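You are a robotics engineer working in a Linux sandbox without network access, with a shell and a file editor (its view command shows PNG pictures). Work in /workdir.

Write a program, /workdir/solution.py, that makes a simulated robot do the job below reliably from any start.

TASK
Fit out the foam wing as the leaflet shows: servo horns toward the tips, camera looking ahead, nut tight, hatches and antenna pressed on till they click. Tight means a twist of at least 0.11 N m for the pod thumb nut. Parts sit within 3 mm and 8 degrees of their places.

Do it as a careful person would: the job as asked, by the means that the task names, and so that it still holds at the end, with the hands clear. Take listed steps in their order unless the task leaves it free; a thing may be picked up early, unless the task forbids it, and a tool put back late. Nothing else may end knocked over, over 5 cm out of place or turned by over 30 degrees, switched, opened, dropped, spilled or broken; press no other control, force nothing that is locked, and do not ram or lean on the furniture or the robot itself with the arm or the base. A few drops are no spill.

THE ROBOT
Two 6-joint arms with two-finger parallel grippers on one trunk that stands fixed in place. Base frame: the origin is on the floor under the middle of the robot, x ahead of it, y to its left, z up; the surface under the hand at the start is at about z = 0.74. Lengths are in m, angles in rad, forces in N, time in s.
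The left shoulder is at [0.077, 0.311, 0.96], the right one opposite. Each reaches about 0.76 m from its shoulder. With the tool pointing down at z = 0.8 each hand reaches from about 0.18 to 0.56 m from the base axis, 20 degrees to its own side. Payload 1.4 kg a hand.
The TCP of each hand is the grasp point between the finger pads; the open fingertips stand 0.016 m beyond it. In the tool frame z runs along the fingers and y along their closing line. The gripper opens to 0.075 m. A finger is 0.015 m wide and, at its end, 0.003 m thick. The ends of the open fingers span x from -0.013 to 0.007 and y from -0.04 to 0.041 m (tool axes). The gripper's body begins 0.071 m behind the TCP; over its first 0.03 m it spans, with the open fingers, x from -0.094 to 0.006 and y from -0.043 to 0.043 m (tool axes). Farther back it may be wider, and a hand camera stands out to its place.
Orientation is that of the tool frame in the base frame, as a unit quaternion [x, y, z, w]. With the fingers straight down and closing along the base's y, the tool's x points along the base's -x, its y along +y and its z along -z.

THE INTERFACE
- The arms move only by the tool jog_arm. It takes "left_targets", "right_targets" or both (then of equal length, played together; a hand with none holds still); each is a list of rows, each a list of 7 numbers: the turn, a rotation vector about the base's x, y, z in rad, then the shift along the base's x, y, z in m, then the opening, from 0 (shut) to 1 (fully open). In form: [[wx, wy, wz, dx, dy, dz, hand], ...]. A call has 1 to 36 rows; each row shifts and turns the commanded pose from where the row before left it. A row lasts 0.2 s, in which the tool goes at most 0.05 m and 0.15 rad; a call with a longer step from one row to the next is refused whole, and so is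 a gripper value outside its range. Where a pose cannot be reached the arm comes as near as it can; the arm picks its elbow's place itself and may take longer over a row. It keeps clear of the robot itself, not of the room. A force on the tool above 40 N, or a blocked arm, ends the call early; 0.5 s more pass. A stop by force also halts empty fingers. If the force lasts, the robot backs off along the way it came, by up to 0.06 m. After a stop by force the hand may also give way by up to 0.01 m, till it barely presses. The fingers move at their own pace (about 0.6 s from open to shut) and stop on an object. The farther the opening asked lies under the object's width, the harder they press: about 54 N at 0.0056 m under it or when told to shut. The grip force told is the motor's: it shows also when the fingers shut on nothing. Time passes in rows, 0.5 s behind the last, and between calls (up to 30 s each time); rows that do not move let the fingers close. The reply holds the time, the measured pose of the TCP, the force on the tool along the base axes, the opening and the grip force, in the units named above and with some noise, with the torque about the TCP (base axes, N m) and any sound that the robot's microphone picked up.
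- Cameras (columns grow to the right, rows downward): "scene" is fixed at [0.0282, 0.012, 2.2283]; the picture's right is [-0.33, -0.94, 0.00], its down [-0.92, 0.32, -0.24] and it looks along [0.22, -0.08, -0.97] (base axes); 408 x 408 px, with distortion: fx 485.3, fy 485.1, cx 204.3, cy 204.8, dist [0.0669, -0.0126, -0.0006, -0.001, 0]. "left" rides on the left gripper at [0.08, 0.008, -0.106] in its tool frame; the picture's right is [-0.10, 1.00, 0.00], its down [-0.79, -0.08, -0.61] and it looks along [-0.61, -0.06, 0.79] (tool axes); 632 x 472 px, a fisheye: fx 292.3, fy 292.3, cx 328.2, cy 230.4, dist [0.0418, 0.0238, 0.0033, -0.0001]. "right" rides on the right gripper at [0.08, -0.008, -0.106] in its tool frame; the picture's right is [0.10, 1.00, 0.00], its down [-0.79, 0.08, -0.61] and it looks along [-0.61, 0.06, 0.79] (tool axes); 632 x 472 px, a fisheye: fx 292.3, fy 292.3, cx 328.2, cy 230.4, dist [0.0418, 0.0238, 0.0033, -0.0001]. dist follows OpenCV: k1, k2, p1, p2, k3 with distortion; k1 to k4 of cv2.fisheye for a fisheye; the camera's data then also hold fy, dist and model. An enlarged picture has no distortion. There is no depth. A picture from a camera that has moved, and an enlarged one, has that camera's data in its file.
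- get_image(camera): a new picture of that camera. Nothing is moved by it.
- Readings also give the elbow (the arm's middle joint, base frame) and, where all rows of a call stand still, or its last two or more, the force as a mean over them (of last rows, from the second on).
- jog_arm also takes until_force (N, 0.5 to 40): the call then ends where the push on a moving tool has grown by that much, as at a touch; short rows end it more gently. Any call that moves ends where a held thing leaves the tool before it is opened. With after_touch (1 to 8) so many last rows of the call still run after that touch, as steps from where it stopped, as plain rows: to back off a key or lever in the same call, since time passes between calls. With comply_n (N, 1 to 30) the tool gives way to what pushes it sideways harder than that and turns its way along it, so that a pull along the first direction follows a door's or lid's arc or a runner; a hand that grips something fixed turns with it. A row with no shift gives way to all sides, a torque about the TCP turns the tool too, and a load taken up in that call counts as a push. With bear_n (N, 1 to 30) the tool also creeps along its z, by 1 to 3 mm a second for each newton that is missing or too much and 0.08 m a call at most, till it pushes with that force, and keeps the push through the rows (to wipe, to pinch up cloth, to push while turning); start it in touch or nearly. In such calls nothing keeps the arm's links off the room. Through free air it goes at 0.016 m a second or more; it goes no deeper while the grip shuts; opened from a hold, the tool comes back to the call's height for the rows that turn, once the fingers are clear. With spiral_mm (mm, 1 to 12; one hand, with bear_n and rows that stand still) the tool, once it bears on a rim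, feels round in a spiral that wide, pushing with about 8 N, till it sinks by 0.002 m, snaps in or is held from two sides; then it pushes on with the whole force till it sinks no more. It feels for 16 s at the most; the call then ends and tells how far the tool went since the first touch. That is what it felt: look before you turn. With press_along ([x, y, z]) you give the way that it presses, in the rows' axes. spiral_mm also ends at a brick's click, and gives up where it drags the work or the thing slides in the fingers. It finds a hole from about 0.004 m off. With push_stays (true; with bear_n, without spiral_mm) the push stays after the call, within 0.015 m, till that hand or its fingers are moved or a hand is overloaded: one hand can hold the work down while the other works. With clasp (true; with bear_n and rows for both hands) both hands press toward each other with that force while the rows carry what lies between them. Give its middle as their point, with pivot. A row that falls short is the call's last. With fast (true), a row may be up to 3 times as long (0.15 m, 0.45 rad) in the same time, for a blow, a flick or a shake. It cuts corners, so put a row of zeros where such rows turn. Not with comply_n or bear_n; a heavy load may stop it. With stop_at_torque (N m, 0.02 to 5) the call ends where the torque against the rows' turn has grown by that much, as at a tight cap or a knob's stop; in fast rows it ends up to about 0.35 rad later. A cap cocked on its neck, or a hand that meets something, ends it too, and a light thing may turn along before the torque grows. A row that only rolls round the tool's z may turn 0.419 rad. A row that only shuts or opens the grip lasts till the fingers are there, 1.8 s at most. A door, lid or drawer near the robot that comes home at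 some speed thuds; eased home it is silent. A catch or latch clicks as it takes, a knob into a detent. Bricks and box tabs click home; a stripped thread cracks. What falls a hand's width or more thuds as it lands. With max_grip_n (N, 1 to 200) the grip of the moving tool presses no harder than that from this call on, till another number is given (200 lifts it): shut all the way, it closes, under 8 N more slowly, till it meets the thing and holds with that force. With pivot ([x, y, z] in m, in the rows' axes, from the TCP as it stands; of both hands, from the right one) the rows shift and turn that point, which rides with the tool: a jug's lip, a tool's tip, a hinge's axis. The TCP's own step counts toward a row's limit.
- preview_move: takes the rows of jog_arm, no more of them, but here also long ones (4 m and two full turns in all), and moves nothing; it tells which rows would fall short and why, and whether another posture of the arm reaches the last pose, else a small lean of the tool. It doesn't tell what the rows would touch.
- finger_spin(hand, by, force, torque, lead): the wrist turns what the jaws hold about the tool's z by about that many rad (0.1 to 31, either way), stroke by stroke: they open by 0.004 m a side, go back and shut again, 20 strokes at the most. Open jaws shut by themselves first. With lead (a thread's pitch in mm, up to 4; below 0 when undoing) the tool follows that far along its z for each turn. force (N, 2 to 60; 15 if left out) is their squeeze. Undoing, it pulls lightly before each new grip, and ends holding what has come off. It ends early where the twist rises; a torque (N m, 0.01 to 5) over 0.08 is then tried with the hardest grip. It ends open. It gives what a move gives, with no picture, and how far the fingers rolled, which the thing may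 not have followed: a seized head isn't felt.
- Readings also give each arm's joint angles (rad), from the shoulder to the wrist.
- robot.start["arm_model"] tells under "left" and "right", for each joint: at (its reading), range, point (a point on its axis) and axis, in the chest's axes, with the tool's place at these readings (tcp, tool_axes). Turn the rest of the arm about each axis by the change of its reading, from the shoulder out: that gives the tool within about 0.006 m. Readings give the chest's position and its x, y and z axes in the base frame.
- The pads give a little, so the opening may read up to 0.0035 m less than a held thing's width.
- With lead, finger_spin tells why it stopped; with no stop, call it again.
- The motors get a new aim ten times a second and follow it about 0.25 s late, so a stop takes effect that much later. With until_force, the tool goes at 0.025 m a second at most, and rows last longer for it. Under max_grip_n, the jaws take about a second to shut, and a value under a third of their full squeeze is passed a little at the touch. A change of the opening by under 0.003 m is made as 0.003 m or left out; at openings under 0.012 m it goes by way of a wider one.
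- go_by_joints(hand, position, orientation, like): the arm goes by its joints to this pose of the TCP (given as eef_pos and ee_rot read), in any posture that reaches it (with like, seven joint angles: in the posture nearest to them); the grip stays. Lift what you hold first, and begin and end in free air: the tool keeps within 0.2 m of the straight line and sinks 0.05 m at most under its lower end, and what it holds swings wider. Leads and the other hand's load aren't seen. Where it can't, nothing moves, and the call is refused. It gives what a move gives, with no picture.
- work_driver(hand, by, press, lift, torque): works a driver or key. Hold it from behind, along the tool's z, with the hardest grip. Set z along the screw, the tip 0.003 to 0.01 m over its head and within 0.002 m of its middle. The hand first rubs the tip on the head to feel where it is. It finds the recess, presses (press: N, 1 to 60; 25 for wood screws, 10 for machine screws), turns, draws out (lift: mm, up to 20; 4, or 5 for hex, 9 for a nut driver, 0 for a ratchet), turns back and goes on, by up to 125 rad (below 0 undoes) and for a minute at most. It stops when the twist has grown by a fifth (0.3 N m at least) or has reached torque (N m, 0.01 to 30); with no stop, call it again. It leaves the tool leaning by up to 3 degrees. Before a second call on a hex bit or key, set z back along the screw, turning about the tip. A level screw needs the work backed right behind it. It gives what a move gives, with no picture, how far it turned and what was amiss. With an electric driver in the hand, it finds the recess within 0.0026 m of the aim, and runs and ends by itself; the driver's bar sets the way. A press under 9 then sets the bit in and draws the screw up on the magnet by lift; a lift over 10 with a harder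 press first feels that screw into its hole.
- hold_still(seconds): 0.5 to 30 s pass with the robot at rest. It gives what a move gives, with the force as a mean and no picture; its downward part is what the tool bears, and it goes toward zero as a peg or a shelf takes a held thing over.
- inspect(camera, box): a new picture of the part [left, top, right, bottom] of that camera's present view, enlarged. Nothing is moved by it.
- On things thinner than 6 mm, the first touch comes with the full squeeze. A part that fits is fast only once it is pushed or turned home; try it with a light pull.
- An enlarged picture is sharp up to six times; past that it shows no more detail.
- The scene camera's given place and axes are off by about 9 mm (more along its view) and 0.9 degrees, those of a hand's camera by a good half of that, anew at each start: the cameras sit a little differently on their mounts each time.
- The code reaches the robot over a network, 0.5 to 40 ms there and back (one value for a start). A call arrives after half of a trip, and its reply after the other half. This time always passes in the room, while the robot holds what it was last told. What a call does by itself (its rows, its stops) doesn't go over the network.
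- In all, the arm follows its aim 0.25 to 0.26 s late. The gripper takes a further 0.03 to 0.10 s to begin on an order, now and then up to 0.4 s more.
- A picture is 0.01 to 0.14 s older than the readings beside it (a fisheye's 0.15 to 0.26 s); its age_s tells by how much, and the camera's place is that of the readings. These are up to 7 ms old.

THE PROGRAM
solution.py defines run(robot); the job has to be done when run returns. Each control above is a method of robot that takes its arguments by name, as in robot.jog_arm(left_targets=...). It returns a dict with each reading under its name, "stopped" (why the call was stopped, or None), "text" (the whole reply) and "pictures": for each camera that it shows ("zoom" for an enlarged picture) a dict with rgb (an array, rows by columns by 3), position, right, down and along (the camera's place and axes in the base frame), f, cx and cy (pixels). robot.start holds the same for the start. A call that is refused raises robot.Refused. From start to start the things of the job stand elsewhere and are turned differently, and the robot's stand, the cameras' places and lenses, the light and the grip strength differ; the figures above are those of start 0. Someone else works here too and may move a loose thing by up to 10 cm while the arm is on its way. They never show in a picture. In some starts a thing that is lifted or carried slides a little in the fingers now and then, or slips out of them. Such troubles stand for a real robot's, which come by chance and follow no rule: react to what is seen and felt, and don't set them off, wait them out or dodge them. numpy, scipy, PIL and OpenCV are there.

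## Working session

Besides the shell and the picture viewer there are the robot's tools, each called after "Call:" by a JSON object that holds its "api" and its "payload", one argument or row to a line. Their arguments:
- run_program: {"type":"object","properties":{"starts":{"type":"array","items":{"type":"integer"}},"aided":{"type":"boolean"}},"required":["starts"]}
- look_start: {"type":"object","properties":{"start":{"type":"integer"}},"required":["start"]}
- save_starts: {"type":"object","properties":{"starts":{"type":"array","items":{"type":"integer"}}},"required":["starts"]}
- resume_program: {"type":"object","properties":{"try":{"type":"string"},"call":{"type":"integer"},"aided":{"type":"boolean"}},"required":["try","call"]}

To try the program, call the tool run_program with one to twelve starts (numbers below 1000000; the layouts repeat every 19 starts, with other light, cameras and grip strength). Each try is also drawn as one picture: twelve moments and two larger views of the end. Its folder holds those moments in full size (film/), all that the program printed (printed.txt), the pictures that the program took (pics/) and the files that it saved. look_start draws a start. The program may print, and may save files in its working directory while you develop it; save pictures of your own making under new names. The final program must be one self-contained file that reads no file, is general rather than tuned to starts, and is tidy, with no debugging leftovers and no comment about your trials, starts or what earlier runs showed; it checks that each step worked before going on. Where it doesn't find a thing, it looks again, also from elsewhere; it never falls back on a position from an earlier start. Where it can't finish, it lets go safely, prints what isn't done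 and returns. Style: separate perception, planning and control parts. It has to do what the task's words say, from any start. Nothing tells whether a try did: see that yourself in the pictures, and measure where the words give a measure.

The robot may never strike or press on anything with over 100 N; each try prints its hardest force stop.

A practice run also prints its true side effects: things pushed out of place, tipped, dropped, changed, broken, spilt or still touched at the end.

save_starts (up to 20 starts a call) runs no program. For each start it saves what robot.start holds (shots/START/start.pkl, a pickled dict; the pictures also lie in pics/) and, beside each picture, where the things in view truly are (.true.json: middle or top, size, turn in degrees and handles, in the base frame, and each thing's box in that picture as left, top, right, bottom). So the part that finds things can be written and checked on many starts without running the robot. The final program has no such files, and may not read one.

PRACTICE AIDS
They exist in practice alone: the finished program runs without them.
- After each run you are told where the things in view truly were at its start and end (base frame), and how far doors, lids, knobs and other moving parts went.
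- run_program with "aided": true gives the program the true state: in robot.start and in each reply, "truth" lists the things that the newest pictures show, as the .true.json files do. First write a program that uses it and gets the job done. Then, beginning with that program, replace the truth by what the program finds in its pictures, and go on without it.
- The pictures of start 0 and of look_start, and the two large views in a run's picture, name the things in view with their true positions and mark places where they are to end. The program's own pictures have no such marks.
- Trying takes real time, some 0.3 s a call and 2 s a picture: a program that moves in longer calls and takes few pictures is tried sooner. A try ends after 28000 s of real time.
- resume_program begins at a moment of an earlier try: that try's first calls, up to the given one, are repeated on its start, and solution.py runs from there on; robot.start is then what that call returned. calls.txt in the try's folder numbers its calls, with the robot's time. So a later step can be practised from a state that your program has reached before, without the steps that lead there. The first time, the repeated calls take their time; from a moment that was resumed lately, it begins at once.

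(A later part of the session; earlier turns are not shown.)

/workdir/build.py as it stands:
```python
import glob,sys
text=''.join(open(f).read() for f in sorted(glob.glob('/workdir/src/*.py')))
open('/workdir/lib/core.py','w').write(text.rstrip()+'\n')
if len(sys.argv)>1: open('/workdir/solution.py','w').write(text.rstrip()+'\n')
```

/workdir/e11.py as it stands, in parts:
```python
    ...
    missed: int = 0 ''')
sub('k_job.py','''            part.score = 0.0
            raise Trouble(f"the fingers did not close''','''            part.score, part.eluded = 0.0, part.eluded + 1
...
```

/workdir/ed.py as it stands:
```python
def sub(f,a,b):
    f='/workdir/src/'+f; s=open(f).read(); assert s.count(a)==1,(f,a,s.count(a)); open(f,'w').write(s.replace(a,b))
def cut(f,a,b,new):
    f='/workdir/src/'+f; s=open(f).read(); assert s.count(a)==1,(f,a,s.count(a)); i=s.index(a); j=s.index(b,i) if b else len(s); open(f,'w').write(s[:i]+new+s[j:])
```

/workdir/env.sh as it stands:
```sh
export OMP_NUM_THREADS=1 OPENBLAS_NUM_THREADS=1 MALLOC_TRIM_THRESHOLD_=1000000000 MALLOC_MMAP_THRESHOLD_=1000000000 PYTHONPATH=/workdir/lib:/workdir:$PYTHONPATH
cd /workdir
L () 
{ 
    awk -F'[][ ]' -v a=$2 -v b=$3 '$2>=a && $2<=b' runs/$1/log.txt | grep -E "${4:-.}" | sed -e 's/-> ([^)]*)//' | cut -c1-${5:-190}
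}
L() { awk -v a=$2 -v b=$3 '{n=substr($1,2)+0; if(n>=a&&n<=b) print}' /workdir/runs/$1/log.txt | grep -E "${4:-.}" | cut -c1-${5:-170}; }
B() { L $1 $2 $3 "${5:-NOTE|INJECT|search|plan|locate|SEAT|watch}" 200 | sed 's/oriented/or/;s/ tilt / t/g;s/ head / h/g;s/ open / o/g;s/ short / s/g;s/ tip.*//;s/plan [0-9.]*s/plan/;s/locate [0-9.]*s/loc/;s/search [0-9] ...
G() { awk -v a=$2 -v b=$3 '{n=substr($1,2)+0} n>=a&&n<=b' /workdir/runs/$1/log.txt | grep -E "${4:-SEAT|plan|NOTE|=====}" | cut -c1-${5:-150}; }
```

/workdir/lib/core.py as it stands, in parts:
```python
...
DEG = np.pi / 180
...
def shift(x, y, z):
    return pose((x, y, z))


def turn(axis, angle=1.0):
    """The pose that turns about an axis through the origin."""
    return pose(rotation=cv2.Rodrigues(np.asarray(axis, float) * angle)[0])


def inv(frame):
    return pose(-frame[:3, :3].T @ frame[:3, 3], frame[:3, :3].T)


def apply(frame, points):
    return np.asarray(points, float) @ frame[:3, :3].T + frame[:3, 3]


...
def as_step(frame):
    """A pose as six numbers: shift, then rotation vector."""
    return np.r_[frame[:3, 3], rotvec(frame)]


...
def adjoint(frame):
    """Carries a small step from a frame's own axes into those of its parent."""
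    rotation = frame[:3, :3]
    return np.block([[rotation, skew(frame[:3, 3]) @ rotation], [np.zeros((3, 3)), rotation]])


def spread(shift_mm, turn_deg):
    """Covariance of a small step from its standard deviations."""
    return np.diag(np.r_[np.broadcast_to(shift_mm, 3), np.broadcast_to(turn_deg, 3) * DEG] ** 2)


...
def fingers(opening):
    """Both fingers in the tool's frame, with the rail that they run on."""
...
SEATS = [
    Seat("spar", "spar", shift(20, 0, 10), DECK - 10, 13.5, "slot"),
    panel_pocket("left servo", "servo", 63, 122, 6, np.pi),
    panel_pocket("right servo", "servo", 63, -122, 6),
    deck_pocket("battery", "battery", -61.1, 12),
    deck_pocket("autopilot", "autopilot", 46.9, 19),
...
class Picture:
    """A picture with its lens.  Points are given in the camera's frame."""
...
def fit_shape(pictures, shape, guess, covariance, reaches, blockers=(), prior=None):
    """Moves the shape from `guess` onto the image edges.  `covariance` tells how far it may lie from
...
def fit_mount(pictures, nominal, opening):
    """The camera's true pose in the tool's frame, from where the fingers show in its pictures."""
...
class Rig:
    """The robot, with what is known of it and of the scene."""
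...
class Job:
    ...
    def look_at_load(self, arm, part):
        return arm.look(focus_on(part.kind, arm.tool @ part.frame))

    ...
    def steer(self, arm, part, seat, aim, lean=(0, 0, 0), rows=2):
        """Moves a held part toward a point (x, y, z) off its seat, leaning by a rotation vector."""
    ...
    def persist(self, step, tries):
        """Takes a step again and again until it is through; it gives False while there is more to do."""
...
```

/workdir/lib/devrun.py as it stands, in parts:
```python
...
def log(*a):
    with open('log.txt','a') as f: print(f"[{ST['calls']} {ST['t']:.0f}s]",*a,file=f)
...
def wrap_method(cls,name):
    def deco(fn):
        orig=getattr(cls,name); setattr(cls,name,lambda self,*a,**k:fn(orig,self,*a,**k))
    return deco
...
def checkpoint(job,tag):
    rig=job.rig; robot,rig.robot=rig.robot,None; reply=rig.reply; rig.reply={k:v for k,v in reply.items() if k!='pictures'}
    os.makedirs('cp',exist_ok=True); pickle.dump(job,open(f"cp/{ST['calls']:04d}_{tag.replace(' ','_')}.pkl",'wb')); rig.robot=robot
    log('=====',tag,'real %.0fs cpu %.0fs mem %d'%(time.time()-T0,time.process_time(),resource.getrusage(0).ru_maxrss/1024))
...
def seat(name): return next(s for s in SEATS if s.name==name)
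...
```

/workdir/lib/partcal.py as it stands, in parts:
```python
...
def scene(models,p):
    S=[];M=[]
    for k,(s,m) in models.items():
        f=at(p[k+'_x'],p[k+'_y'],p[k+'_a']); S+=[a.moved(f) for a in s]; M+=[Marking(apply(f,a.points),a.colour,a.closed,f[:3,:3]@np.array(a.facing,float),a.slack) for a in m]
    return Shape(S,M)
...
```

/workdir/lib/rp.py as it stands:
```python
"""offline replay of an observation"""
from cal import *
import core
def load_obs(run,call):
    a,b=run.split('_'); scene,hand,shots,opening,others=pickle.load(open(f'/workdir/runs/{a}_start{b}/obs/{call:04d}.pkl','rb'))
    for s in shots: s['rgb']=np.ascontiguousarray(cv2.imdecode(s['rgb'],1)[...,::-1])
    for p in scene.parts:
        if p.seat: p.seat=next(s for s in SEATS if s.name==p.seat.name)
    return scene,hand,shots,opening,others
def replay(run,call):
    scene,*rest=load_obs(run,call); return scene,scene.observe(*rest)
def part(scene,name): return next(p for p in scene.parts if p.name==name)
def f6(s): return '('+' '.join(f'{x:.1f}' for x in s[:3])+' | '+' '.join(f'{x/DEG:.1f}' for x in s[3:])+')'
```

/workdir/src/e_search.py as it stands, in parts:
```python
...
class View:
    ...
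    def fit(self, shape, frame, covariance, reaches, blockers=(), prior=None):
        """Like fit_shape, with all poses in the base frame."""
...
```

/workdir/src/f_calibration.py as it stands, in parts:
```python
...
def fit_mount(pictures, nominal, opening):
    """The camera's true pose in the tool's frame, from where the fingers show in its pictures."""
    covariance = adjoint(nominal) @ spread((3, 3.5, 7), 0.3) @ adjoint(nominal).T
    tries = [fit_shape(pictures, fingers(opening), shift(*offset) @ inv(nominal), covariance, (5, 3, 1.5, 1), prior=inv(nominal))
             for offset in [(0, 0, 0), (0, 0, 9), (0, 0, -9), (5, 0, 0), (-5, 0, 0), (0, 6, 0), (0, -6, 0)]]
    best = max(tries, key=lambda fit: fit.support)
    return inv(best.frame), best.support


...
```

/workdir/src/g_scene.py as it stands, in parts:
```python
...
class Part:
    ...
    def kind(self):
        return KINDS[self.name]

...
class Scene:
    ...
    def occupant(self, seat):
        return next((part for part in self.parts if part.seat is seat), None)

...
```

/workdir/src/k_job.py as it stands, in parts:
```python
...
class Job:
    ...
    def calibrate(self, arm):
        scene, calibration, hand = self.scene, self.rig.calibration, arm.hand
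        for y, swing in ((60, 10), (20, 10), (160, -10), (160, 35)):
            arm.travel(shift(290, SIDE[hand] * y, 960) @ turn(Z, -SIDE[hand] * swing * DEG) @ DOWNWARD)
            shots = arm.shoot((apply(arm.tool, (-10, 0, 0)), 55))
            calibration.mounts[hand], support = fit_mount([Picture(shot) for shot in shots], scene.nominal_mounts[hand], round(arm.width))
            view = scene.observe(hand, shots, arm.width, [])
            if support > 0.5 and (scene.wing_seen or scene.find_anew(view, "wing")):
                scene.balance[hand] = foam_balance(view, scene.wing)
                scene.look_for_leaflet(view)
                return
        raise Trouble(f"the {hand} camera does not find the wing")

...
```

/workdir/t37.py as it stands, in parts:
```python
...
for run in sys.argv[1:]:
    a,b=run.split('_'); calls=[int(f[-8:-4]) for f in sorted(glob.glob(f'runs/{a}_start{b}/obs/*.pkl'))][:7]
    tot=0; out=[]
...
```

View /workdir/v/a.png

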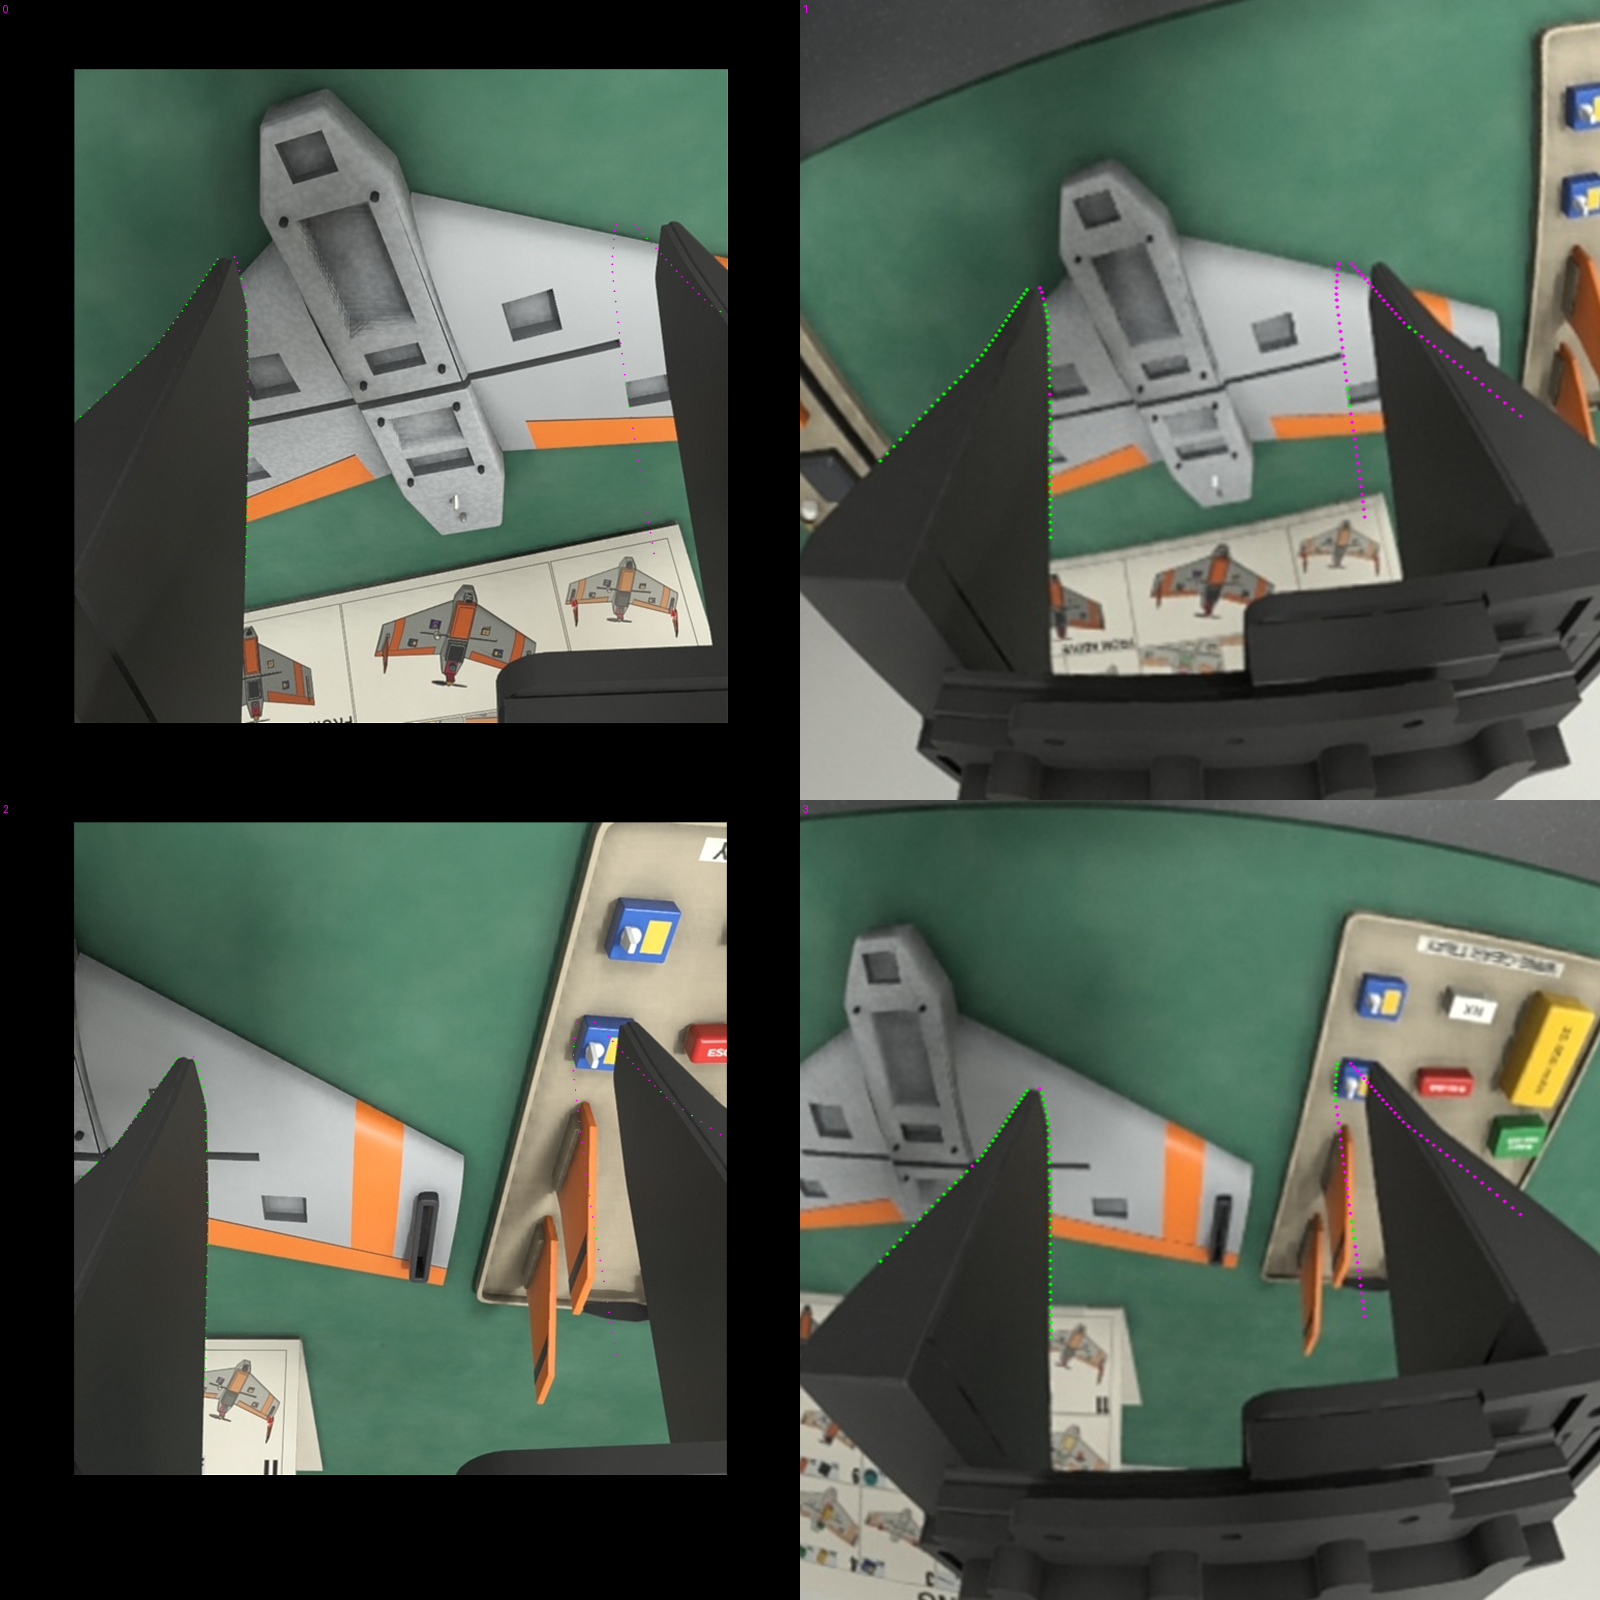

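```bash
cd /workdir; source env.sh; cat > t48.py <<'E'
from rp import *
import glob,time,itertools
def new(P,nominal,opening):
    covariance = adjoint(nominal) @ spread((3, 3.5, 7), 0.3) @ adjoint(nominal).T
    out=[]
    for offset in sorted(itertools.product((0,7,-7),(0,7,-7),(0,12,-12)),key=np.linalg.norm):
        f=fit_shape(P, fingers(opening), shift(*offset) @ inv(nominal), covariance, (8,5, 3, 1.5, 1), prior=inv(nominal))
        out.append(f)
    return out
for run in ['041_234']+[f'037_{k}' for k in range(212,224)]+[f'035_{k}' for k in range(200,206)]:
    a,b=run.split('_'); seen=set()
    for f in sorted(glob.glob(f'runs/{a}_start{b}/obs/*.pkl'))[:8]:
        call=int(f[-8:-4])
        try: scene,hand,shots,opening,others=load_obs(run,call)
        except Exception as e: continue
        if hand in seen: continue
        seen.add(hand)
        P=[Picture(x) for x in shots]; nominal=scene.nominal_mounts[hand]
        m,s=fit_mount(P,nominal,round(opening))
        t=time.time(); out=new(P,nominal,round(opening)); t=time.time()-t
        best=max(out,key=lambda f:f.support)
        print(run,call,hand,round(s,2),f6(as_step(inv(nominal)@m)),'|',round(best.support,2),f6(as_step(inv(nominal)@inv(best.frame))),'hits',sum(f.support>best.support-0.03 for f in out),'first',[f.support>best.support-0.03 for f in out].index(True),round(t,1))
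E
python3 t48.py
```

```text
041_234 4 left 0.41 (-4.4 7.9 -5.5 | -0.1 -0.2 -0.1) | 0.8 (-7.3 6.2 10.2 | 0.3 -0.4 -0.5) hits 9 first 2 2.0
037_212 4 left 0.86 (1.3 1.3 -1.9 | 0.0 0.0 -0.2) | 0.86 (1.3 1.3 -1.9 | 0.0 0.0 -0.2) hits 21 first 0 1.9
037_212 12 right 0.84 (1.0 -1.5 3.7 | -0.3 0.1 -0.0) | 0.84 (1.0 -1.5 3.7 | -0.3 0.1 -0.0) hits 21 first 0 2.0
037_213 4 left 0.81 (-0.4 2.2 1.9 | 0.1 -0.1 -0.0) | 0.81 (-0.4 2.2 1.9 | 0.1 -0.1 -0.0) hits 19 first 0 2.0
037_213 16 right 0.76 (-5.9 2.9 1.9 | -0.4 -0.1 -0.4) | 0.76 (-5.9 2.9 1.9 | -0.4 -0.1 -0.4) hits 16 first 0 2.0
037_214 4 left 0.8 (-6.7 6.3 4.1 | 0.3 -0.1 -0.0) | 0.8 (-6.7 6.3 4.1 | 0.3 -0.1 -0.0) hits 9 first 2 2.0
037_214 16 right 0.79 (4.3 1.4 -8.0 | -0.0 0.0 -0.1) | 0.79 (4.3 1.4 -8.0 | -0.0 0.0 -0.1) hits 17 first 0 2.0
037_215 4 left 0.82 (5.3 -0.3 -2.1 | 0.3 0.3 -0.3) | 0.82 (5.3 -0.3 -2.1 | 0.3 0.3 -0.3) hits 15 first 0 1.9
037_215 12 right 0.81 (-0.2 -2.0 6.4 | 0.3 -0.3 0.1) | 0.82 (-0.2 -2.0 6.4 | 0.3 -0.3 0.1) hits 23 first 0 2.0
037_216 4 left 0.81 (-3.0 -5.2 -3.1 | 0.1 0.2 0.1) | 0.81 (-3.0 -5.2 -3.1 | 0.1 0.2 0.1) hits 14 first 0 2.0
037_216 16 right 0.81 (-0.7 8.5 -1.7 | 0.3 -0.1 -0.6) | 0.81 (-0.6 8.5 -1.7 | 0.3 -0.1 -0.6) hits 16 first 0 2.0
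037_217 4 left 0.8 (1.7 2.3 2.4 | 0.3 -0.2 -0.3) | 0.8 (1.7 2.3 2.4 | 0.3 -0.2 -0.3) hits 20 first 0 1.9
037_217 12 right 0.83 (5.2 1.0 -0.9 | 0.2 0.1 -0.2) | 0.83 (5.2 1.0 -0.9 | 0.2 0.1 -0.2) hits 17 first 0 1.9
037_218 4 left 0.8 (-3.7 -4.3 7.2 | 0.2 0.2 0.0) | 0.8 (-3.7 -4.3 7.2 | 0.2 0.2 0.0) hits 15 first 0 1.8
037_218 12 right 0.79 (-3.0 6.7 2.9 | 0.1 -0.2 -0.3) | 0.79 (-3.0 6.7 2.9 | 0.1 -0.2 -0.3) hits 17 first 0 1.9
037_219 4 left 0.82 (3.9 3.2 3.6 | -0.2 -0.0 -0.2) | 0.82 (3.9 3.2 3.6 | -0.2 -0.0 -0.2) hits 17 first 0 1.8
037_219 16 right 0.74 (4.1 2.6 12.6 | 0.4 -0.0 -0.3) | 0.74 (4.1 2.6 12.6 | 0.4 -0.0 -0.3) hits 12 first 0 1.8
037_220 4 left 0.82 (9.0 3.6 -8.4 | -0.1 0.2 -0.2) | 0.82 (9.0 3.6 -8.4 | -0.1 0.2 -0.2) hits 13 first 0 1.7
037_220 20 right 0.82 (-0.9 -1.7 -4.9 | -0.1 -0.0 -0.0) | 0.82 (-0.9 -1.7 -4.9 | -0.1 -0.0 -0.0) hits 19 first 0 1.9
037_221 4 left 0.82 (2.7 -5.5 8.7 | 0.4 0.2 0.7) | 0.82 (2.7 -5.5 8.7 | 0.4 0.2 0.7) hits 15 first 0 1.5
037_221 12 right 0.83 (-3.3 1.2 -4.3 | -0.1 -0.0 -0.4) | 0.83 (-3.3 1.2 -4.3 | -0.1 -0.0 -0.4) hits 20 first 0 1.6
037_222 4 left 0.77 (6.4 -3.8 3.9 | -0.0 0.1 0.2) | 0.77 (6.4 -3.8 3.9 | -0.0 0.1 0.2) hits 15 first 0 1.9
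037_222 12 right 0.78 (2.2 1.5 -2.3 | 0.3 -0.2 0.6) | 0.78 (2.2 1.5 -2.3 | 0.3 -0.2 0.6) hits 18 first 0 1.9
037_223 4 left 0.83 (1.8 0.4 -0.4 | 0.3 0.1 0.2) | 0.83 (1.8 0.4 -0.4 | 0.3 0.1 0.2) hits 20 first 0 1.7
037_223 16 right 0.8 (-0.9 -2.7 -8.7 | -0.0 -0.0 0.1) | 0.8 (-0.9 -2.7 -8.7 | -0.0 -0.0 0.1) hits 19 first 0 1.9
035_200 4 left 0.79 (-2.7 1.1 -10.8 | -0.1 -0.4 -0.1) | 0.79 (-2.7 1.1 -10.8 | -0.1 -0.4 -0.1) hits 17 first 0 1.9
035_200 16 right 0.78 (-0.8 4.5 -14.2 | 0.2 -0.0 0.3) | 0.78 (-0.8 4.5 -14.2 | 0.2 -0.0 0.3) hits 18 first 0 1.8
035_201 4 left 0.81 (-2.3 1.7 0.4 | -0.1 0.0 0.1) | 0.81 (-2.3 1.7 0.4 | -0.1 0.0 0.1) hits 21 first 0 1.8
035_201 16 right 0.82 (3.7 -0.8 -0.4 | 0.2 0.1 0.3) | 0.82 (3.7 -0.8 -0.4 | 0.2 0.1 0.3) hits 20 first 0 1.9
035_202 4 left 0.83 (1.3 -4.1 9.5 | 0.3 -0.2 -0.1) | 0.83 (1.3 -4.1 9.5 | 0.3 -0.2 -0.1) hits 18 first 0 1.9
035_202 12 right 0.82 (1.0 -0.8 -0.2 | -0.1 -0.1 0.1) | 0.82 (1.0 -0.8 -0.2 | -0.1 -0.1 0.1) hits 22 first 0 1.9
035_203 4 left 0.78 (6.2 6.7 -0.1 | 0.3 -0.1 -0.4) | 0.78 (6.2 6.7 -0.1 | 0.3 -0.1 -0.4) hits 14 first 0 2.0
035_203 12 right 0.81 (-4.8 3.6 7.8 | 0.2 -0.4 -0.2) | 0.81 (-4.8 3.6 7.8 | 0.2 -0.4 -0.2) hits 14 first 0 1.7
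035_204 4 left 0.82 (1.6 -1.3 13.7 | -0.0 0.3 0.2) | 0.82 (1.6 -1.3 13.7 | -0.0 0.3 0.2) hits 17 first 0 1.8
035_204 16 right 0.81 (0.4 0.2 -7.1 | 0.2 -0.1 -0.1) | 0.81 (0.4 0.2 -7.1 | 0.2 -0.1 -0.1) hits 19 first 0 1.9
035_205 4 left 0.8 (-1.5 0.1 1.6 | 0.1 0.0 -0.7) | 0.8 (-1.5 0.1 1.6 | 0.1 0.0 -0.7) hits 22 first 0 1.9
035_205 18 right 0.84 (-0.5 -3.6 -10.3 | -0.0 -0.4 -0.2) | 0.84 (-0.5 -3.6 -10.3 | -0.0 -0.4 -0.2) hits 16 first 0 1.7
```

```bash
cd /workdir; source env.sh; cat > e12.py <<'E'
from ed import *
sub('f_calibration.py','''    tries = [fit_shape(pictures, fingers(opening), shift(*offset) @ inv(nominal), covariance, (5, 3, 1.5, 1), prior=inv(nominal))
             for offset in [(0, 0, 0), (0, 0, 9), (0, 0, -9), (5, 0, 0), (-5, 0, 0), (0, 6, 0), (0, -6, 0)]]''',
'''    tries = [fit_shape(pictures, fingers(opening), shift(*offset) @ inv(nominal), covariance, (8, 5, 3, 1.5, 1), prior=inv(nominal))
             for offset in itertools.product((0, 7, -7), (0, 7, -7), (0, 13, -13))]''')
sub('k_job.py','if support > 0.5 and','if support > 0.6 and')
E
python3 e12.py; grep -n "^import\|^from" src/a_base.py; grep -n "def check_seat" -A75 src/g_scene.py; grep -n "def rolled_by_lettering" -A28 src/*.py; grep -n "def still_fits" -A14 src/*.py
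```

```text
6:import contextlib
7:import functools
8:import itertools
9:import math
10:import time
11:from dataclasses import dataclass, field, replace
13:import cv2
14:import numpy as np
15:from scipy.spatial import ConvexHull
16:from scipy.spatial.transform import Rotation, Slerp
366:    def check_seat(self, view, part):
367-        """Measures how a part lies at its seat; tells whether it is there."""
368-        kind, seat = part.kind, part.seat
369-        home = self.wing @ seat.frame @ nearest_symmetry(kind, seat.frame, part.frame)
370-        blockers, best, lead = self.blockers(home[:3, 3], 80, part) + [(WING_BODY, self.wing, -1.0)], None, 0.0
371-        for number, (guess, doubt) in enumerate(ways_to_sit(kind, seat, home, view.camera[:3, 3])):
372-            fit = view.fit(kind.shape, guess, doubt, (2.5, 1.5, 0.8), blockers)
373-            sunk = apply(inv(home) @ fit.frame, kind.centre)[2] < kind.centre[2] - 2.5
374-            if fit.support > lead and fit.seen > 20 and (seat.fit == "thread" or not sunk):
375-                best, lead = fit, fit.support + (0.03 if number else 0.1)
376-            if lead > 0.9:
377-                break
378-        if best is None or best.support < 0.4 or colour_score(view, kind, best.frame) < 0.1:
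379-            return False
380-        frame = rolled_by_lettering(view, kind, best.frame) if kind.rolls else best.frame
381-        if frame is None:
382-            return False
383-        part.frame, part.score = inv(self.wing) @ frame, best.support
384-        return True
385-
386-    def raised_ends(self, view, seat):
387-        """Whether the spar stands out of its slot, as a view across the slot shows by the black on the foam
388-        beside it; for those of the sides (1 for the left, -1 for the right) on which this view tells."""
389-        ends, eye = {}, apply(inv(self.wing), view.camera[:3, 3]) - seat.frame[:3, 3]
390-        for side in (1, -1) if abs(eye[0]) > 0.45 * eye[2] else ():
391-            x, y = np.meshgrid(seat.frame[0, 3] + np.outer((1, -1), np.arange(5.4, 16, 2.4)).ravel(), side * np.arange(66, 106, 2.0))
392-            colours, shown = view.colours(apply(self.wing, np.stack([x, y, wing_top(x, y)], -1)))
393-            brightness, rows = colour_features(colours)[0], shown.all(1)
394-            if rows.mean() >= 0.3:
395-                ends[side] = np.mean(brightness[rows].min(1) < np.percentile(brightness[rows], 75) - 0.95) > 0.5
396-        return ends
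397-
398-    def search(self, view, parts, around):
399-        """Looks for parts in a view: in the trays' holders first, then wherever their colours show,
400-        beginning near the point `around`."""
401-        for name, frame in self.empty_holders():
402-            if part := min((part for part in parts if part.name == name), key=lambda part: part.score, default=None):
403-                score, found = settle_on_edges(view, part.kind, frame, self.blockers(frame[:3, 3], 200))
404-                if gap(found, frame)[0] < 6 and score + 0.15 > max(LIKELY, part.score):
405-                    self.take_in(view, part, score + 0.15, found)
406-        grid = table_grid(TABLE + 14, 2.0)
407-        features, shown = top_view(view, TABLE + 14, 2.0)
408-        shown &= table_outline((features, shown))
409-        favour = 1 / (1 + (np.linalg.norm(grid[..., :2] - around[:2], axis=-1) / 220) ** 4)
410-        for part in sorted(parts, key=lambda part: part.kind.colour in ("black", "white", "gold")):
411-            if part.score > SURE:
412-                continue
413-            rest, spotted = self.views_for(view, part)
414-            top = features, shown & spotted.unblocked(apply(inv(view.camera), grid))
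415-            for spot in colour_spots(top, 2.0, part.kind, favour, 4 if part.lost_at is None else 7):
416-                point, slack = np.r_[spot, TABLE + 14], max(9, 0.2 * part.kind.spot_size[2])
417-                score, frame = identify(rest, part.kind, point, self.ground(point, view.camera[:3, 3]), slack)
418-                if score > max(LIKELY, part.score) and not (part.name == "spar" and self.is_near(frame, SEATS[0])):
419-                    self.take_in(view, part, score, frame)
420-                if part.score > SURE:
421-                    break
422-
423-    def views_for(self, view, part):
424-        """The view less what may be mistaken for a part, and the same less all else that has its colour.
425-        A part that has been lost may have fallen on the wing or on another part."""
426-        colour, strayed = part.kind.colour, part.lost_at is not None
427-        others = [(other.kind.shape, self.where(other)) for other in self.parts if other.lies and other is not part
428-                  and (other.seat or other.score >= SURE or other.name == part.name) and (other.kind.colour == colour or not strayed)]
429-        rest = view.behind(others + ([(LEAFLET, self.leaflet)] if self.leaflet is not None else []))
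430-        marks = [(TRAY_LABEL, frame) for _, frame in self.trays()] if colour == "white" else []
431-        if not strayed or colour in WING_MARKS:
432-            marks.append((WING_MARKS[colour] if strayed else WING_BODY, self.wing))
433-        return rest, rest.behind(marks)
434-
435-    def is_near(self, frame, seat):
436-        """Whether a part in this pose lies in a seat or at its mouth."""
437-        off = misfit(KINDS[seat.kind], seat, inv(self.wing) @ frame)
438-        return np.linalg.norm(off[:2]) < 7 and np.linalg.norm(off[3:]) < 25 * DEG
439-
440-    def fell_into(self, view, part, seat):
441-        """Tells whether a part that has left the fingers has ended in a seat, and notes it if so."""
src/e_search.py:294:def rolled_by_lettering(view, kind, frame):
src/e_search.py-295-    """A part's pose, rolled about its length if its lettering shows elsewhere; None if that does not show."""
src/e_search.py-296-    a, b = kind.lettering
src/e_search.py-297-    x, y = np.meshgrid(np.arange(-a, a + 0.1, 0.5), np.arange(-b, b, 0.4))
src/e_search.py-298-    field_points, best = np.stack([x, y, np.full_like(x, kind.shape.high[2])], -1), (0.8 * PRINT, None)
src/e_search.py-299-    for angle in range(-72, 73, 4):
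src/e_search.py-300-        rolled = frame @ shift(*kind.shape.middle) @ turn(Y, angle * DEG) @ shift(*-kind.shape.middle)
src/e_search.py-301-        colours, shown = view.colours(apply(rolled, field_points))
src/e_search.py-302-        if unit(view.camera[:3, 3] - rolled[:3, 3]) @ rolled[:3, 2] > 0.15 and shown.mean() > 0.5:
src/e_search.py-303-            strokes = np.abs(np.diff(np.log(colours + 10), axis=0)).max(-1)[shown[1:] & shown[:-1]].mean()
src/e_search.py-304-            best = max(best, (strokes * (1 if angle else 1.5), rolled), key=lambda entry: entry[0])
src/e_search.py-305-    return best[1]
src/e_search.py-306-
src/e_search.py-307-
src/e_search.py-308-def rib_contrast(view, frame):
src/e_search.py-309-    """How strongly stripes show where the transmitter in this pose has its ribs."""
src/e_search.py-310-    x, y = np.meshgrid(np.arange(-6, 6.1, 0.5), np.outer((1, -1), np.arange(6.75, 13.1, 0.25)).ravel())
src/e_search.py-311-    colours, _ = view.colours(apply(frame, np.stack([x, y, np.full_like(x, 12)], -1)))
src/e_search.py-312-    brightness = np.log(colours + 10).mean((1, 2)).reshape(2, -1)
src/e_search.py-313-    return np.abs(np.diff(brightness)).sum(1).min() * (unit(view.camera[:3, 3] - frame[:3, 3]) @ frame[:3, 2] > 0.3)
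src/i_plan.py:356:    def still_fits(self, part, hold):
src/i_plan.py-357-        """A planned hold, moved to where the part has now been seen; None if the fingers have no room there."""
src/i_plan.py-358-        frame = self.scene.where(part)
src/i_plan.py-359-        frame = frame @ nearest_symmetry(part.kind, frame, hold.frame)
src/i_plan.py-360-        moved = replace(hold, frame=frame)
src/i_plan.py-361-        sweep = raised(moved.tool, RAISES, way_out(moved.tool))
src/i_plan.py-362-        room = self.obstacles(part).room_for_arm(self.calibration.kinematics[hold.hand], sweep, hold.opening, 4).min()
src/i_plan.py-363-        distance, angle = gap(frame, hold.frame)
src/i_plan.py-364-        reached = self.calibration.margin(hold.hand, moved.tool) > LEAST_MARGIN / 2
src/i_plan.py-365-        return moved if distance < 15 and angle < 12 * DEG and reached and room > hold.least_room - 0.8 else None
src/i_plan.py-366-
src/i_plan.py-367-    def leaving(self, part, width, frame, obstacles, seat=None):
src/i_plan.py-368-        """The (cost, hold) with which a part, as it is now held, can be left in a pose."""
src/i_plan.py-369-        family = Grasps(inv(part.frame)[None], np.zeros(1), width)
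src/i_plan.py-370-        costs, holds = Site(self, part.bearer, part.kind, [family], frame, obstacles, False, seat, -0.5).rate(0)
```

```bash
cd /workdir; cat solution.py
```

```text
import sys,os; sys.path[:0]=['/workdir/lib','/workdir']; os.environ['OMP_NUM_THREADS']=os.environ['OPENBLAS_NUM_THREADS']='1'
from devrun import *
START=int(os.getcwd().split('start')[-1])
@wrap_method(Job,'enter')
def _(orig,job,arm,part,seat,hold,corner,feeling):
    if not ST.get('tip'): return orig(job,arm,part,seat,hold,corner,feeling)
    off=ST.pop('tip'); log('INJECT tip',off)
    job.steer(arm,part,seat,np.r_[off,0,seat.rim+6],rows=4); job.look_at_load(arm,part)
    job.steer(arm,part,seat,np.r_[off,0,seat.rim+1],rows=3); job.steer(arm,part,seat,np.r_[off,0,seat.rim],rows=2)
    return True
@guarded
def run(robot):
    ST['cap']=1000; job=Job(Rig(robot)); ST['job']=job; job.persist(job.survey,3); job.persist(job.arrange,1)
    if START>=1000:
        bad=[s.name for s in SEATS[:1 if START==1010 else 7] if not job.fit(s)]
    else:
        bad=[]
        for off in (4,-5,5.5,-3.5):
            ST['tip']=off*(1 if START%2 else -1); bad.append(job.fit(SEATS[6])); job.done.clear(); job.scene.occupant(SEATS[6]).askew=True
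    checkpoint(job,'end'); job.persist(job.withdraw,3)
    print('NOT DONE',bad)
```

```bash
cd /workdir; source env.sh; grep -n "def ways_to_sit" -A26 src/*.py | cut -d- -f3-; grep -n "def approach" -A50 src/k_job.py | cut -d- -f2-; grep -n "rolls" src/*.py; grep -n "def sits_well" -A14 src/*.py | cut -d- -f3-
```

```text
src/g_scene.py:90:def ways_to_sit(kind, seat, home, eye):
    """The (pose, covariance) in which a part may be found in its seat, and then stuck on the way there."""
    low, high = kind.shape.low, kind.shape.high
    if seat.fit == "thread":
        yield from ((shift(0, 0, height) @ home, spread((0.2, 0.2, 3), 0.3)) for height in (0.5, 4))
        return
    yield home, resting_doubt(kind, home, 0.6, 1, 2, 2)
    stuck = [shift(0, 0, share * seat.rim) @ home for share in (0.5, 1)]
    if seat.fit == "pocket":
        sight = eye - home[:3, 3]
        stuck += [shift(*aside, seat.rim) @ home for aside in [seat.rim * sight[:2] / sight[2], *circle(0, 0, 0, 6, 8)[:, :2]]]
    for foot, axis in (((low[0], 0, 0), -Y), ((high[0], 0, 0), Y), ((0, low[1], 0), X), ((0, high[1], 0), -X)):
        angles = np.minimum(np.array([1, 0.5]) * seat.rim / np.abs(np.cross(axis, Z) @ (high - low)), 0.5)
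        stuck += [home @ shift(*foot) @ turn(axis, angle) @ shift(*-np.array(foot)) for angle in angles]
    yield from ((frame, resting_doubt(kind, frame, 1.5, 2, 2, 4)) for frame in stuck)


class Scene:
    """Where the wing, the trays, the leaflet and the parts are."""

    def __init__(self, calibration, nominal_mounts):
        self.calibration, self.nominal_mounts = calibration, nominal_mounts
        self.parts = [Part(seat.kind) for seat in SEATS]
        self.balance = {}
        self.leaflet = None
        self.leaflet_votes = -np.sum(((LEAFLET_STEPS - (205, 0, 0)) / (30, 100, 15)) ** 2, 1)
        self.wing_seen = False      # whether the latest view bore out the wing's place
154:    def approach(self, part, hold):
        """Looks at a part from close by.  Gives the hold as it is to be, or None if it needs a new plan."""
        arm, scene = self.arms[hold.hand], self.scene
        view = self.look_from_over(arm, part, hold)
        if not scene.finds(view, part):
            point, radius = focus_on(part.kind, hold.frame)
            if scene.finds(self.look_around(point, 190, radius, [unit(point - view.camera[:3, 3])]), part):
                view = self.look_from_over(arm, part, hold)
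            else:
                scene.lose(part, hold.frame[:3, 3])
                scene.search(view, [part], part.lost_at)
                if not part.lies:
                    return None
                scene.read_marks(view, part)
        if part.name == "fin":
            scene.right(part)
        scene.review(view, part)
        if not (part.oriented or part.obscure):
            self.find_lettering(part)
            return None
        return self.planner.still_fits(part, hold)

    def look_from_over(self, arm, part, hold):
        arm.other.park()
        arm.opening = hold.opening + (8 * (hold.frame[2, 2] > 0.9) if part.name == "fin" else 16 * (part.seat is SEATS[0]))
        arm.travel(shift(*35 * way_out(hold.tool)) @ hold.tool @ shift(0, 0, -20))
        return arm.look(focus_on(part.kind, hold.frame, 20))

    def reach_around(self, arm, tool, name, way=None):
        """Brings the open fingers around a thing, from above unless they are to come another way."""
        for height, stride in ((16, 20), (6, 6), (0, 4)):
            if np.linalg.norm(arm.force) < BLOCKED:
                arm.move(shift(*height * (way_out(tool) if way is None else way)) @ tool, stride=stride)
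        arm.settle(tool, 1.2)
        if gap(arm.tool, tool)[0] > (4 if arm.force[2] > LIGHT_TOUCH else 6):
            raise Trouble(f"the fingers did not get around the {name}")

    def grasp(self, part, hold, way=None):
        arm = self.arms[hold.hand]
        self.reach_around(arm, hold.tool, part.name, way)
        arm.set_opening(0)
        if not -4 < arm.width - hold.width < 2:
            part.score, part.eluded = 0.0, part.eluded + 1
            if part.eluded % 2 == 0 and part.lies and not part.seat:
                self.scene.lose(part, hold.frame[:3, 3])
            raise Trouble(f"the fingers did not close on the {part.name}")
        planned = inv(hold.symmetry @ hold.grasp)
        part.frame = part.gripped = slipped(planned, slip_between(planned, inv(arm.tool) @ hold.frame))
        part.bearer, part.seat, part.score, arm.grip_width = hold.hand, None, 0.75, hold.width
        part.clicked, part.in_doubt, part.blank = False, False, []

src/c_catalogue.py:235:        self.rolls = bool(lettering) and square and shape.solids[0].radius > 2      # its outline hides how it is rolled
src/g_scene.py:380:        frame = rolled_by_lettering(view, kind, best.frame) if kind.rolls else best.frame
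src/i_plan.py:524:    def rolls(self, hand, tool, way, opening, others):
src/i_plan.py:538:        strokes = [np.array([*self.rolls(hand, tool, -1, 20, others)[:0:-1], *self.rolls(hand, tool, 1, 20, others)]) for tool in tools]
src/j_arm.py:151:    def rolls(self, way, tool=None):
src/j_arm.py:152:        return self.rig.planner.rolls(self.hand, self.tool if tool is None else tool, way, self.width, self.other.as_obstacles())
src/k_job.py:383:        arm.move(*arm.rolls(1)[:36], bear_n=3)
src/k_job.py:393:        arm.travel(arm.rolls(-1, goal)[:18][-1] if seat.fit == "thread" else goal)
src/k_job.py:590:            stroke = arm.rolls(1)[:8 if stops else len(stroke)]
src/k_job.py:598:            arm.move(*shift(0, 0, 8) @ arm.rolls(-1), swing=0.35, stride=8, fast=True)
src/g_scene.py:82:def sits_well(part):
    """Whether a part is down in its seat.  One that lies level in a pocket cannot but be on the floor."""
    off = misfit(part.kind, part.seat, part.frame)
    lean = np.linalg.norm(off[3:5])
    level = part.seat.fit == "pocket" and lean < 5 * DEG and off[2] < 3.3
    return (level or standing_out(part, part.kind.shape.corners).max() < 2.3 and lean < 12 * DEG) and np.linalg.norm(off[:2]) < 2


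def ways_to_sit(kind, seat, home, eye):
    """The (pose, covariance) in which a part may be found in its seat, and then stuck on the way there."""
    low, high = kind.shape.low, kind.shape.high
    if seat.fit == "thread":
        yield from ((shift(0, 0, height) @ home, spread((0.2, 0.2, 3), 0.3)) for height in (0.5, 4))
        return
    yield home, resting_doubt(kind, home, 0.6, 1, 2, 2)
```

```bash
cd /workdir; source env.sh; G 041_start229 0 400 'ESC|INJECT|still|Trouble|TROUBLE' 170 | tail -40
```

```text
[29 51s] INJECT tip 4
```

```bash
cd /workdir; source env.sh; cat > e13.py <<'E'
from ed import *
sub('e_search.py','''        rolled = frame @ shift(*kind.shape.middle) @ turn(Y, angle * DEG) @ shift(*-kind.shape.middle)
''','''        rolled = rolled_by(kind, frame, angle * DEG)
''')
sub('e_search.py','''def rolled_by_lettering(view, kind, frame):''','''def rolled_by(kind, frame, angle):
    return frame @ shift(*kind.shape.middle) @ turn(Y, angle) @ shift(*-kind.shape.middle)


def rolled_by_lettering(view, kind, frame):''')
sub('g_scene.py','''def ways_to_sit(''','''def on_its_edge(kind, home, frame):
    """A rounded part that lies rolled in its pocket can only rest with an edge down, wedged between the rims."""
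    roll = as_step(inv(home) @ frame)[4]
    wedged = shift(0, 0, 3.5) @ rolled_by(kind, home, math.copysign(45 * DEG, roll))
    near = np.linalg.norm(apply(wedged, kind.shape.middle) - apply(frame, kind.shape.middle)) < 6
    return wedged if near and 20 * DEG < abs(roll) < 70 * DEG else frame


def ways_to_sit(''')
sub('g_scene.py','''        part.frame, part.score = inv(self.wing) @ frame, best.support
        return True

    def raised_ends''','''        part.frame, part.score = inv(self.wing) @ (on_its_edge(kind, home, frame) if kind.rolls else frame), best.support
        return True

    def raised_ends''')
E
python3 e13.py; python3 build.py; grep -n "def finds" -A22 src/g_scene.py | cut -d- -f2-; cat > solution.py <<'E'
import sys,os; sys.path[:0]=['/workdir/lib','/workdir']; os.environ['OMP_NUM_THREADS']=os.environ['OPENBLAS_NUM_THREADS']='1'
from devrun import *
START=int(os.getcwd().split('start')[-1])
@wrap_method(Job,'enter')
def _(orig,job,arm,part,seat,hold,corner,feeling):
    if not ST.get('tip'): return orig(job,arm,part,seat,hold,corner,feeling)
    off=ST.pop('tip'); log('INJECT tip',off)
    job.steer(arm,part,seat,np.r_[off,0,seat.rim+6],rows=4); job.look_at_load(arm,part)
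    job.steer(arm,part,seat,np.r_[off,0,seat.rim+1],rows=3); job.steer(arm,part,seat,np.r_[off,0,seat.rim],rows=2)
    return True
@guarded
def run(robot):
    ST['cap']=700; job=Job(Rig(robot)); ST['job']=job; job.persist(job.survey,3); job.persist(job.arrange,1)
    bad=[]
    for off in (4,-5,5.5):
        ST['tip']=off*(1 if START%2 else -1); bad.append(job.fit(SEATS[6])); job.done.clear(); job.scene.occupant(SEATS[6]).askew=True
    checkpoint(job,'end'); job.persist(job.withdraw,3)
    print('NOT DONE',bad)
E
```

```text
321:    def finds(self, view, part):
        """Measures a part where it is thought to be, in a seat or not; tells whether it is there.
        At its slot, the spar cannot be told from that."""
        return (part.name == "spar" or self.check_seat(view, part)) if part.seat else self.locate(view, part)

    def right(self, part):
        """Takes a fin that leans in a socket or a holder to stand upright, as a grip will make it."""
        if part.seat and sits_well(part):
            part.frame = shift(0, 0, misfit(part.kind, part.seat, part.frame)[2]) @ part.seat.frame
        if (frame := self.holder_of(part)) is not None:
            self.lay(part, frame)

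    def review(self, view, part):
        """Corrects the poses of the loose parts around a part."""
        for other in self.parts:
            if other.lies and other is not part and not other.seat and gap(self.where(other), self.where(part))[0] < 130:
                frame, seen = self.where(other), view.behind(self.lying(other))
                if seen.colours(apply(frame, other.kind.shape.corners)[None])[1].mean() > 0.7:
                    score, frame = settle_on_edges(seen, other.kind, frame)
                    if score > SURE:
                        self.lay(other, frame)

    def take_in(self, view, part, score, frame):
```

Call:
{"api": "run_program", "payload": {
  "starts": [228,229,234],
  "aided": true
}}

```text
start 228: the program ran to its end; ended at 275 s after 221 calls; force stops 0; side effects: none; picture: runs/042_start228/film.png
truly, at the start (base frame, m): foam wing middle [0.391, -0.112, 0.758], turned -89.0 degrees; carbon spar middle [0.407, -0.395, 0.75], turned -2.0 degrees; wing battery middle [0.315, 0.284, 0.756], turned -93.0 degrees; radio receiver middle [0.283, 0.213, 0.751], turned 99.0 degrees; autopilot module middle [0.394, 0.28, 0.752], turned -93.0 degrees; motor driver middle [0.335, 0.223, 0.751], turned -93.0 degrees; wing camera middle [0.449, 0.215, 0.757], turned -93.0 degrees; satellite receiver middle [0.391, 0.218, 0.752], turned -93.0 degrees; video transmitter middle [0.452, 0.277, 0.755], turned -93.0 degrees; servo middle [0.293, 0.171, 0.756], turned -93.0 degrees; servo middle [0.349, 0.168, 0.756], turned -93.0 degrees; wing fin middle [0.424, 0.166, 0.783], turned -93.0 degrees; wing fin middle [0.505, 0.162, 0.783], turned -93.0 degrees; motor pod middle [0.505, 0.244, 0.759], turned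 -93.0 degrees; nose hatch middle [0.334, -0.452, 0.753], turned -92.0 degrees; tail hatch middle [0.462, -0.457, 0.752], turned -92.0 degrees
truly, at the end (base frame, m): foam wing middle [0.394, -0.112, 0.758], turned -90.0 degrees; carbon spar middle [0.407, -0.395, 0.75], turned -2.0 degrees; wing battery middle [0.315, 0.284, 0.756], turned -93.0 degrees; radio receiver middle [0.283, 0.213, 0.751], turned 99.0 degrees; autopilot module middle [0.394, 0.28, 0.752], turned -93.0 degrees; motor driver middle [0.467, -0.111, 0.766], turned -90.0 degrees; wing camera middle [0.449, 0.215, 0.757], turned -93.0 degrees; satellite receiver middle [0.391, 0.218, 0.752], turned -93.0 degrees; video transmitter middle [0.452, 0.277, 0.755], turned -93.0 degrees; servo middle [0.293, 0.171, 0.756], turned -93.0 degrees; servo middle [0.349, 0.168, 0.756], turned -93.0 degrees; wing fin middle [0.424, 0.166, 0.783], turned -93.0 degrees; wing fin middle [0.505, 0.162, 0.783], turned -93.0 degrees; motor pod middle [0.505, 0.244, 0.759], turned -93.0 degrees; nose hatch middle [0.334, -0.452, 0.753], turned -92.0 degrees; tail hatch middle [0.462, -0.457, 0.752], turned -92.0 degrees
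NOT DONE [True, True, True]

start 229: the program ran to its end; ended at 348 s after 240 calls; force stops 0; side effects: none; picture: runs/042_start229/film.png
truly, at the start (base frame, m): foam wing middle [0.381, -0.07, 0.758], turned -89.0 degrees; carbon spar middle [0.389, -0.355, 0.75], turned -3.0 degrees; wing battery middle [0.305, 0.315, 0.756], turned -88.0 degrees; radio receiver middle [0.287, 0.254, 0.751], turned -88.0 degrees; autopilot module middle [0.385, 0.319, 0.752], turned -88.0 degrees; motor driver middle [0.331, 0.256, 0.751], turned -88.0 degrees; wing camera middle [0.431, 0.266, 0.757], turned -174.0 degrees; satellite receiver middle [0.387, 0.257, 0.752], turned -88.0 degrees; video transmitter middle [0.442, 0.321, 0.755], turned -88.0 degrees; servo middle [0.293, 0.201, 0.756], turned -88.0 degrees; servo middle [0.349, 0.203, 0.756], turned -88.0 degrees; wing fin middle [0.424, 0.208, 0.783], turned -88.0 degrees; wing fin middle [0.506, 0.212, 0.783], turned -88.0 degrees; motor pod middle [0.498, 0.293, 0.759], turned -88.0 degrees; nose hatch middle [0.38, -0.42, 0.753], turned 83.0 degrees; tail hatch middle [0.489, -0.462, 0.752], turned -18.0 degrees
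truly, at the end (base frame, m): foam wing middle [0.364, -0.079, 0.758], turned -92.0 degrees; carbon spar middle [0.389, -0.355, 0.75], turned -3.0 degrees; wing battery middle [0.305, 0.315, 0.756], turned -88.0 degrees; radio receiver middle [0.287, 0.254, 0.751], turned -88.0 degrees; autopilot module middle [0.385, 0.319, 0.752], turned -88.0 degrees; motor driver middle [0.438, -0.082, 0.766], turned -92.0 degrees; wing camera middle [0.431, 0.266, 0.757], turned -174.0 degrees; satellite receiver middle [0.387, 0.257, 0.752], turned -88.0 degrees; video transmitter middle [0.442, 0.321, 0.755], turned -88.0 degrees; servo middle [0.293, 0.201, 0.756], turned -88.0 degrees; servo middle [0.349, 0.203, 0.756], turned -88.0 degrees; wing fin middle [0.424, 0.208, 0.783], turned -88.0 degrees; wing fin middle [0.506, 0.212, 0.783], turned -88.0 degrees; motor pod middle [0.498, 0.293, 0.759], turned -88.0 degrees; nose hatch middle [0.38, -0.42, 0.753], turned 83.0 degrees; tail hatch middle [0.489, -0.462, 0.752], turned -18.0 degrees
NOT DONE [True, True, True]

start 234: the program ran to its end; ended at 280 s after 200 calls; force stops 0; side effects: none; picture: runs/042_start234/film.png
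truly, at the start (base frame, m): foam wing middle [0.459, -0.018, 0.758], turned -88.0 degrees; carbon spar middle [0.46, -0.304, 0.75], turned -3.0 degrees; wing battery middle [0.356, 0.37, 0.756], turned -90.0 degrees; radio receiver middle [0.336, 0.31, 0.751], turned -90.0 degrees; autopilot module middle [0.425, 0.382, 0.752], turned -81.0 degrees; motor driver middle [0.39, 0.312, 0.751], turned 96.0 degrees; wing camera middle [0.482, 0.324, 0.757], turned -96.0 degrees; satellite receiver middle [0.436, 0.308, 0.752], turned -90.0 degrees; video transmitter middle [0.494, 0.37, 0.755], turned -90.0 degrees; servo middle [0.34, 0.256, 0.756], turned -90.0 degrees; servo middle [0.396, 0.256, 0.756], turned -90.0 degrees; wing fin middle [0.471, 0.258, 0.783], turned -90.0 degrees; wing fin middle [0.553, 0.258, 0.783], turned -90.0 degrees; motor pod middle [0.548, 0.34, 0.759], turned -90.0 degrees; nose hatch middle [0.387, -0.36, 0.753], turned -93.0 degrees; tail hatch middle [0.515, -0.367, 0.752], turned -93.0 degrees
truly, at the end (base frame, m): foam wing middle [0.332, -0.02, 0.758], turned -89.0 degrees; carbon spar middle [0.46, -0.304, 0.75], turned -3.0 degrees; wing battery middle [0.356, 0.37, 0.756], turned -90.0 degrees; radio receiver middle [0.336, 0.31, 0.751], turned -90.0 degrees; autopilot module middle [0.425, 0.382, 0.752], turned -81.0 degrees; motor driver middle [0.405, -0.018, 0.766], turned -89.0 degrees; wing camera middle [0.482, 0.324, 0.757], turned -96.0 degrees; satellite receiver middle [0.436, 0.308, 0.752], turned -90.0 degrees; video transmitter middle [0.494, 0.37, 0.755], turned -90.0 degrees; servo middle [0.34, 0.256, 0.756], turned -90.0 degrees; servo middle [0.396, 0.256, 0.756], turned -90.0 degrees; wing fin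 middle [0.471, 0.258, 0.783], turned -90.0 degrees; wing fin middle [0.553, 0.258, 0.783], turned -90.0 degrees; motor pod middle [0.548, 0.34, 0.759], turned -90.0 degrees; nose hatch middle [0.387, -0.36, 0.753], turned -93.0 degrees; tail hatch middle [0.515, -0.367, 0.752], turned -93.0 degrees
NOT DONE [True, True, True]
```

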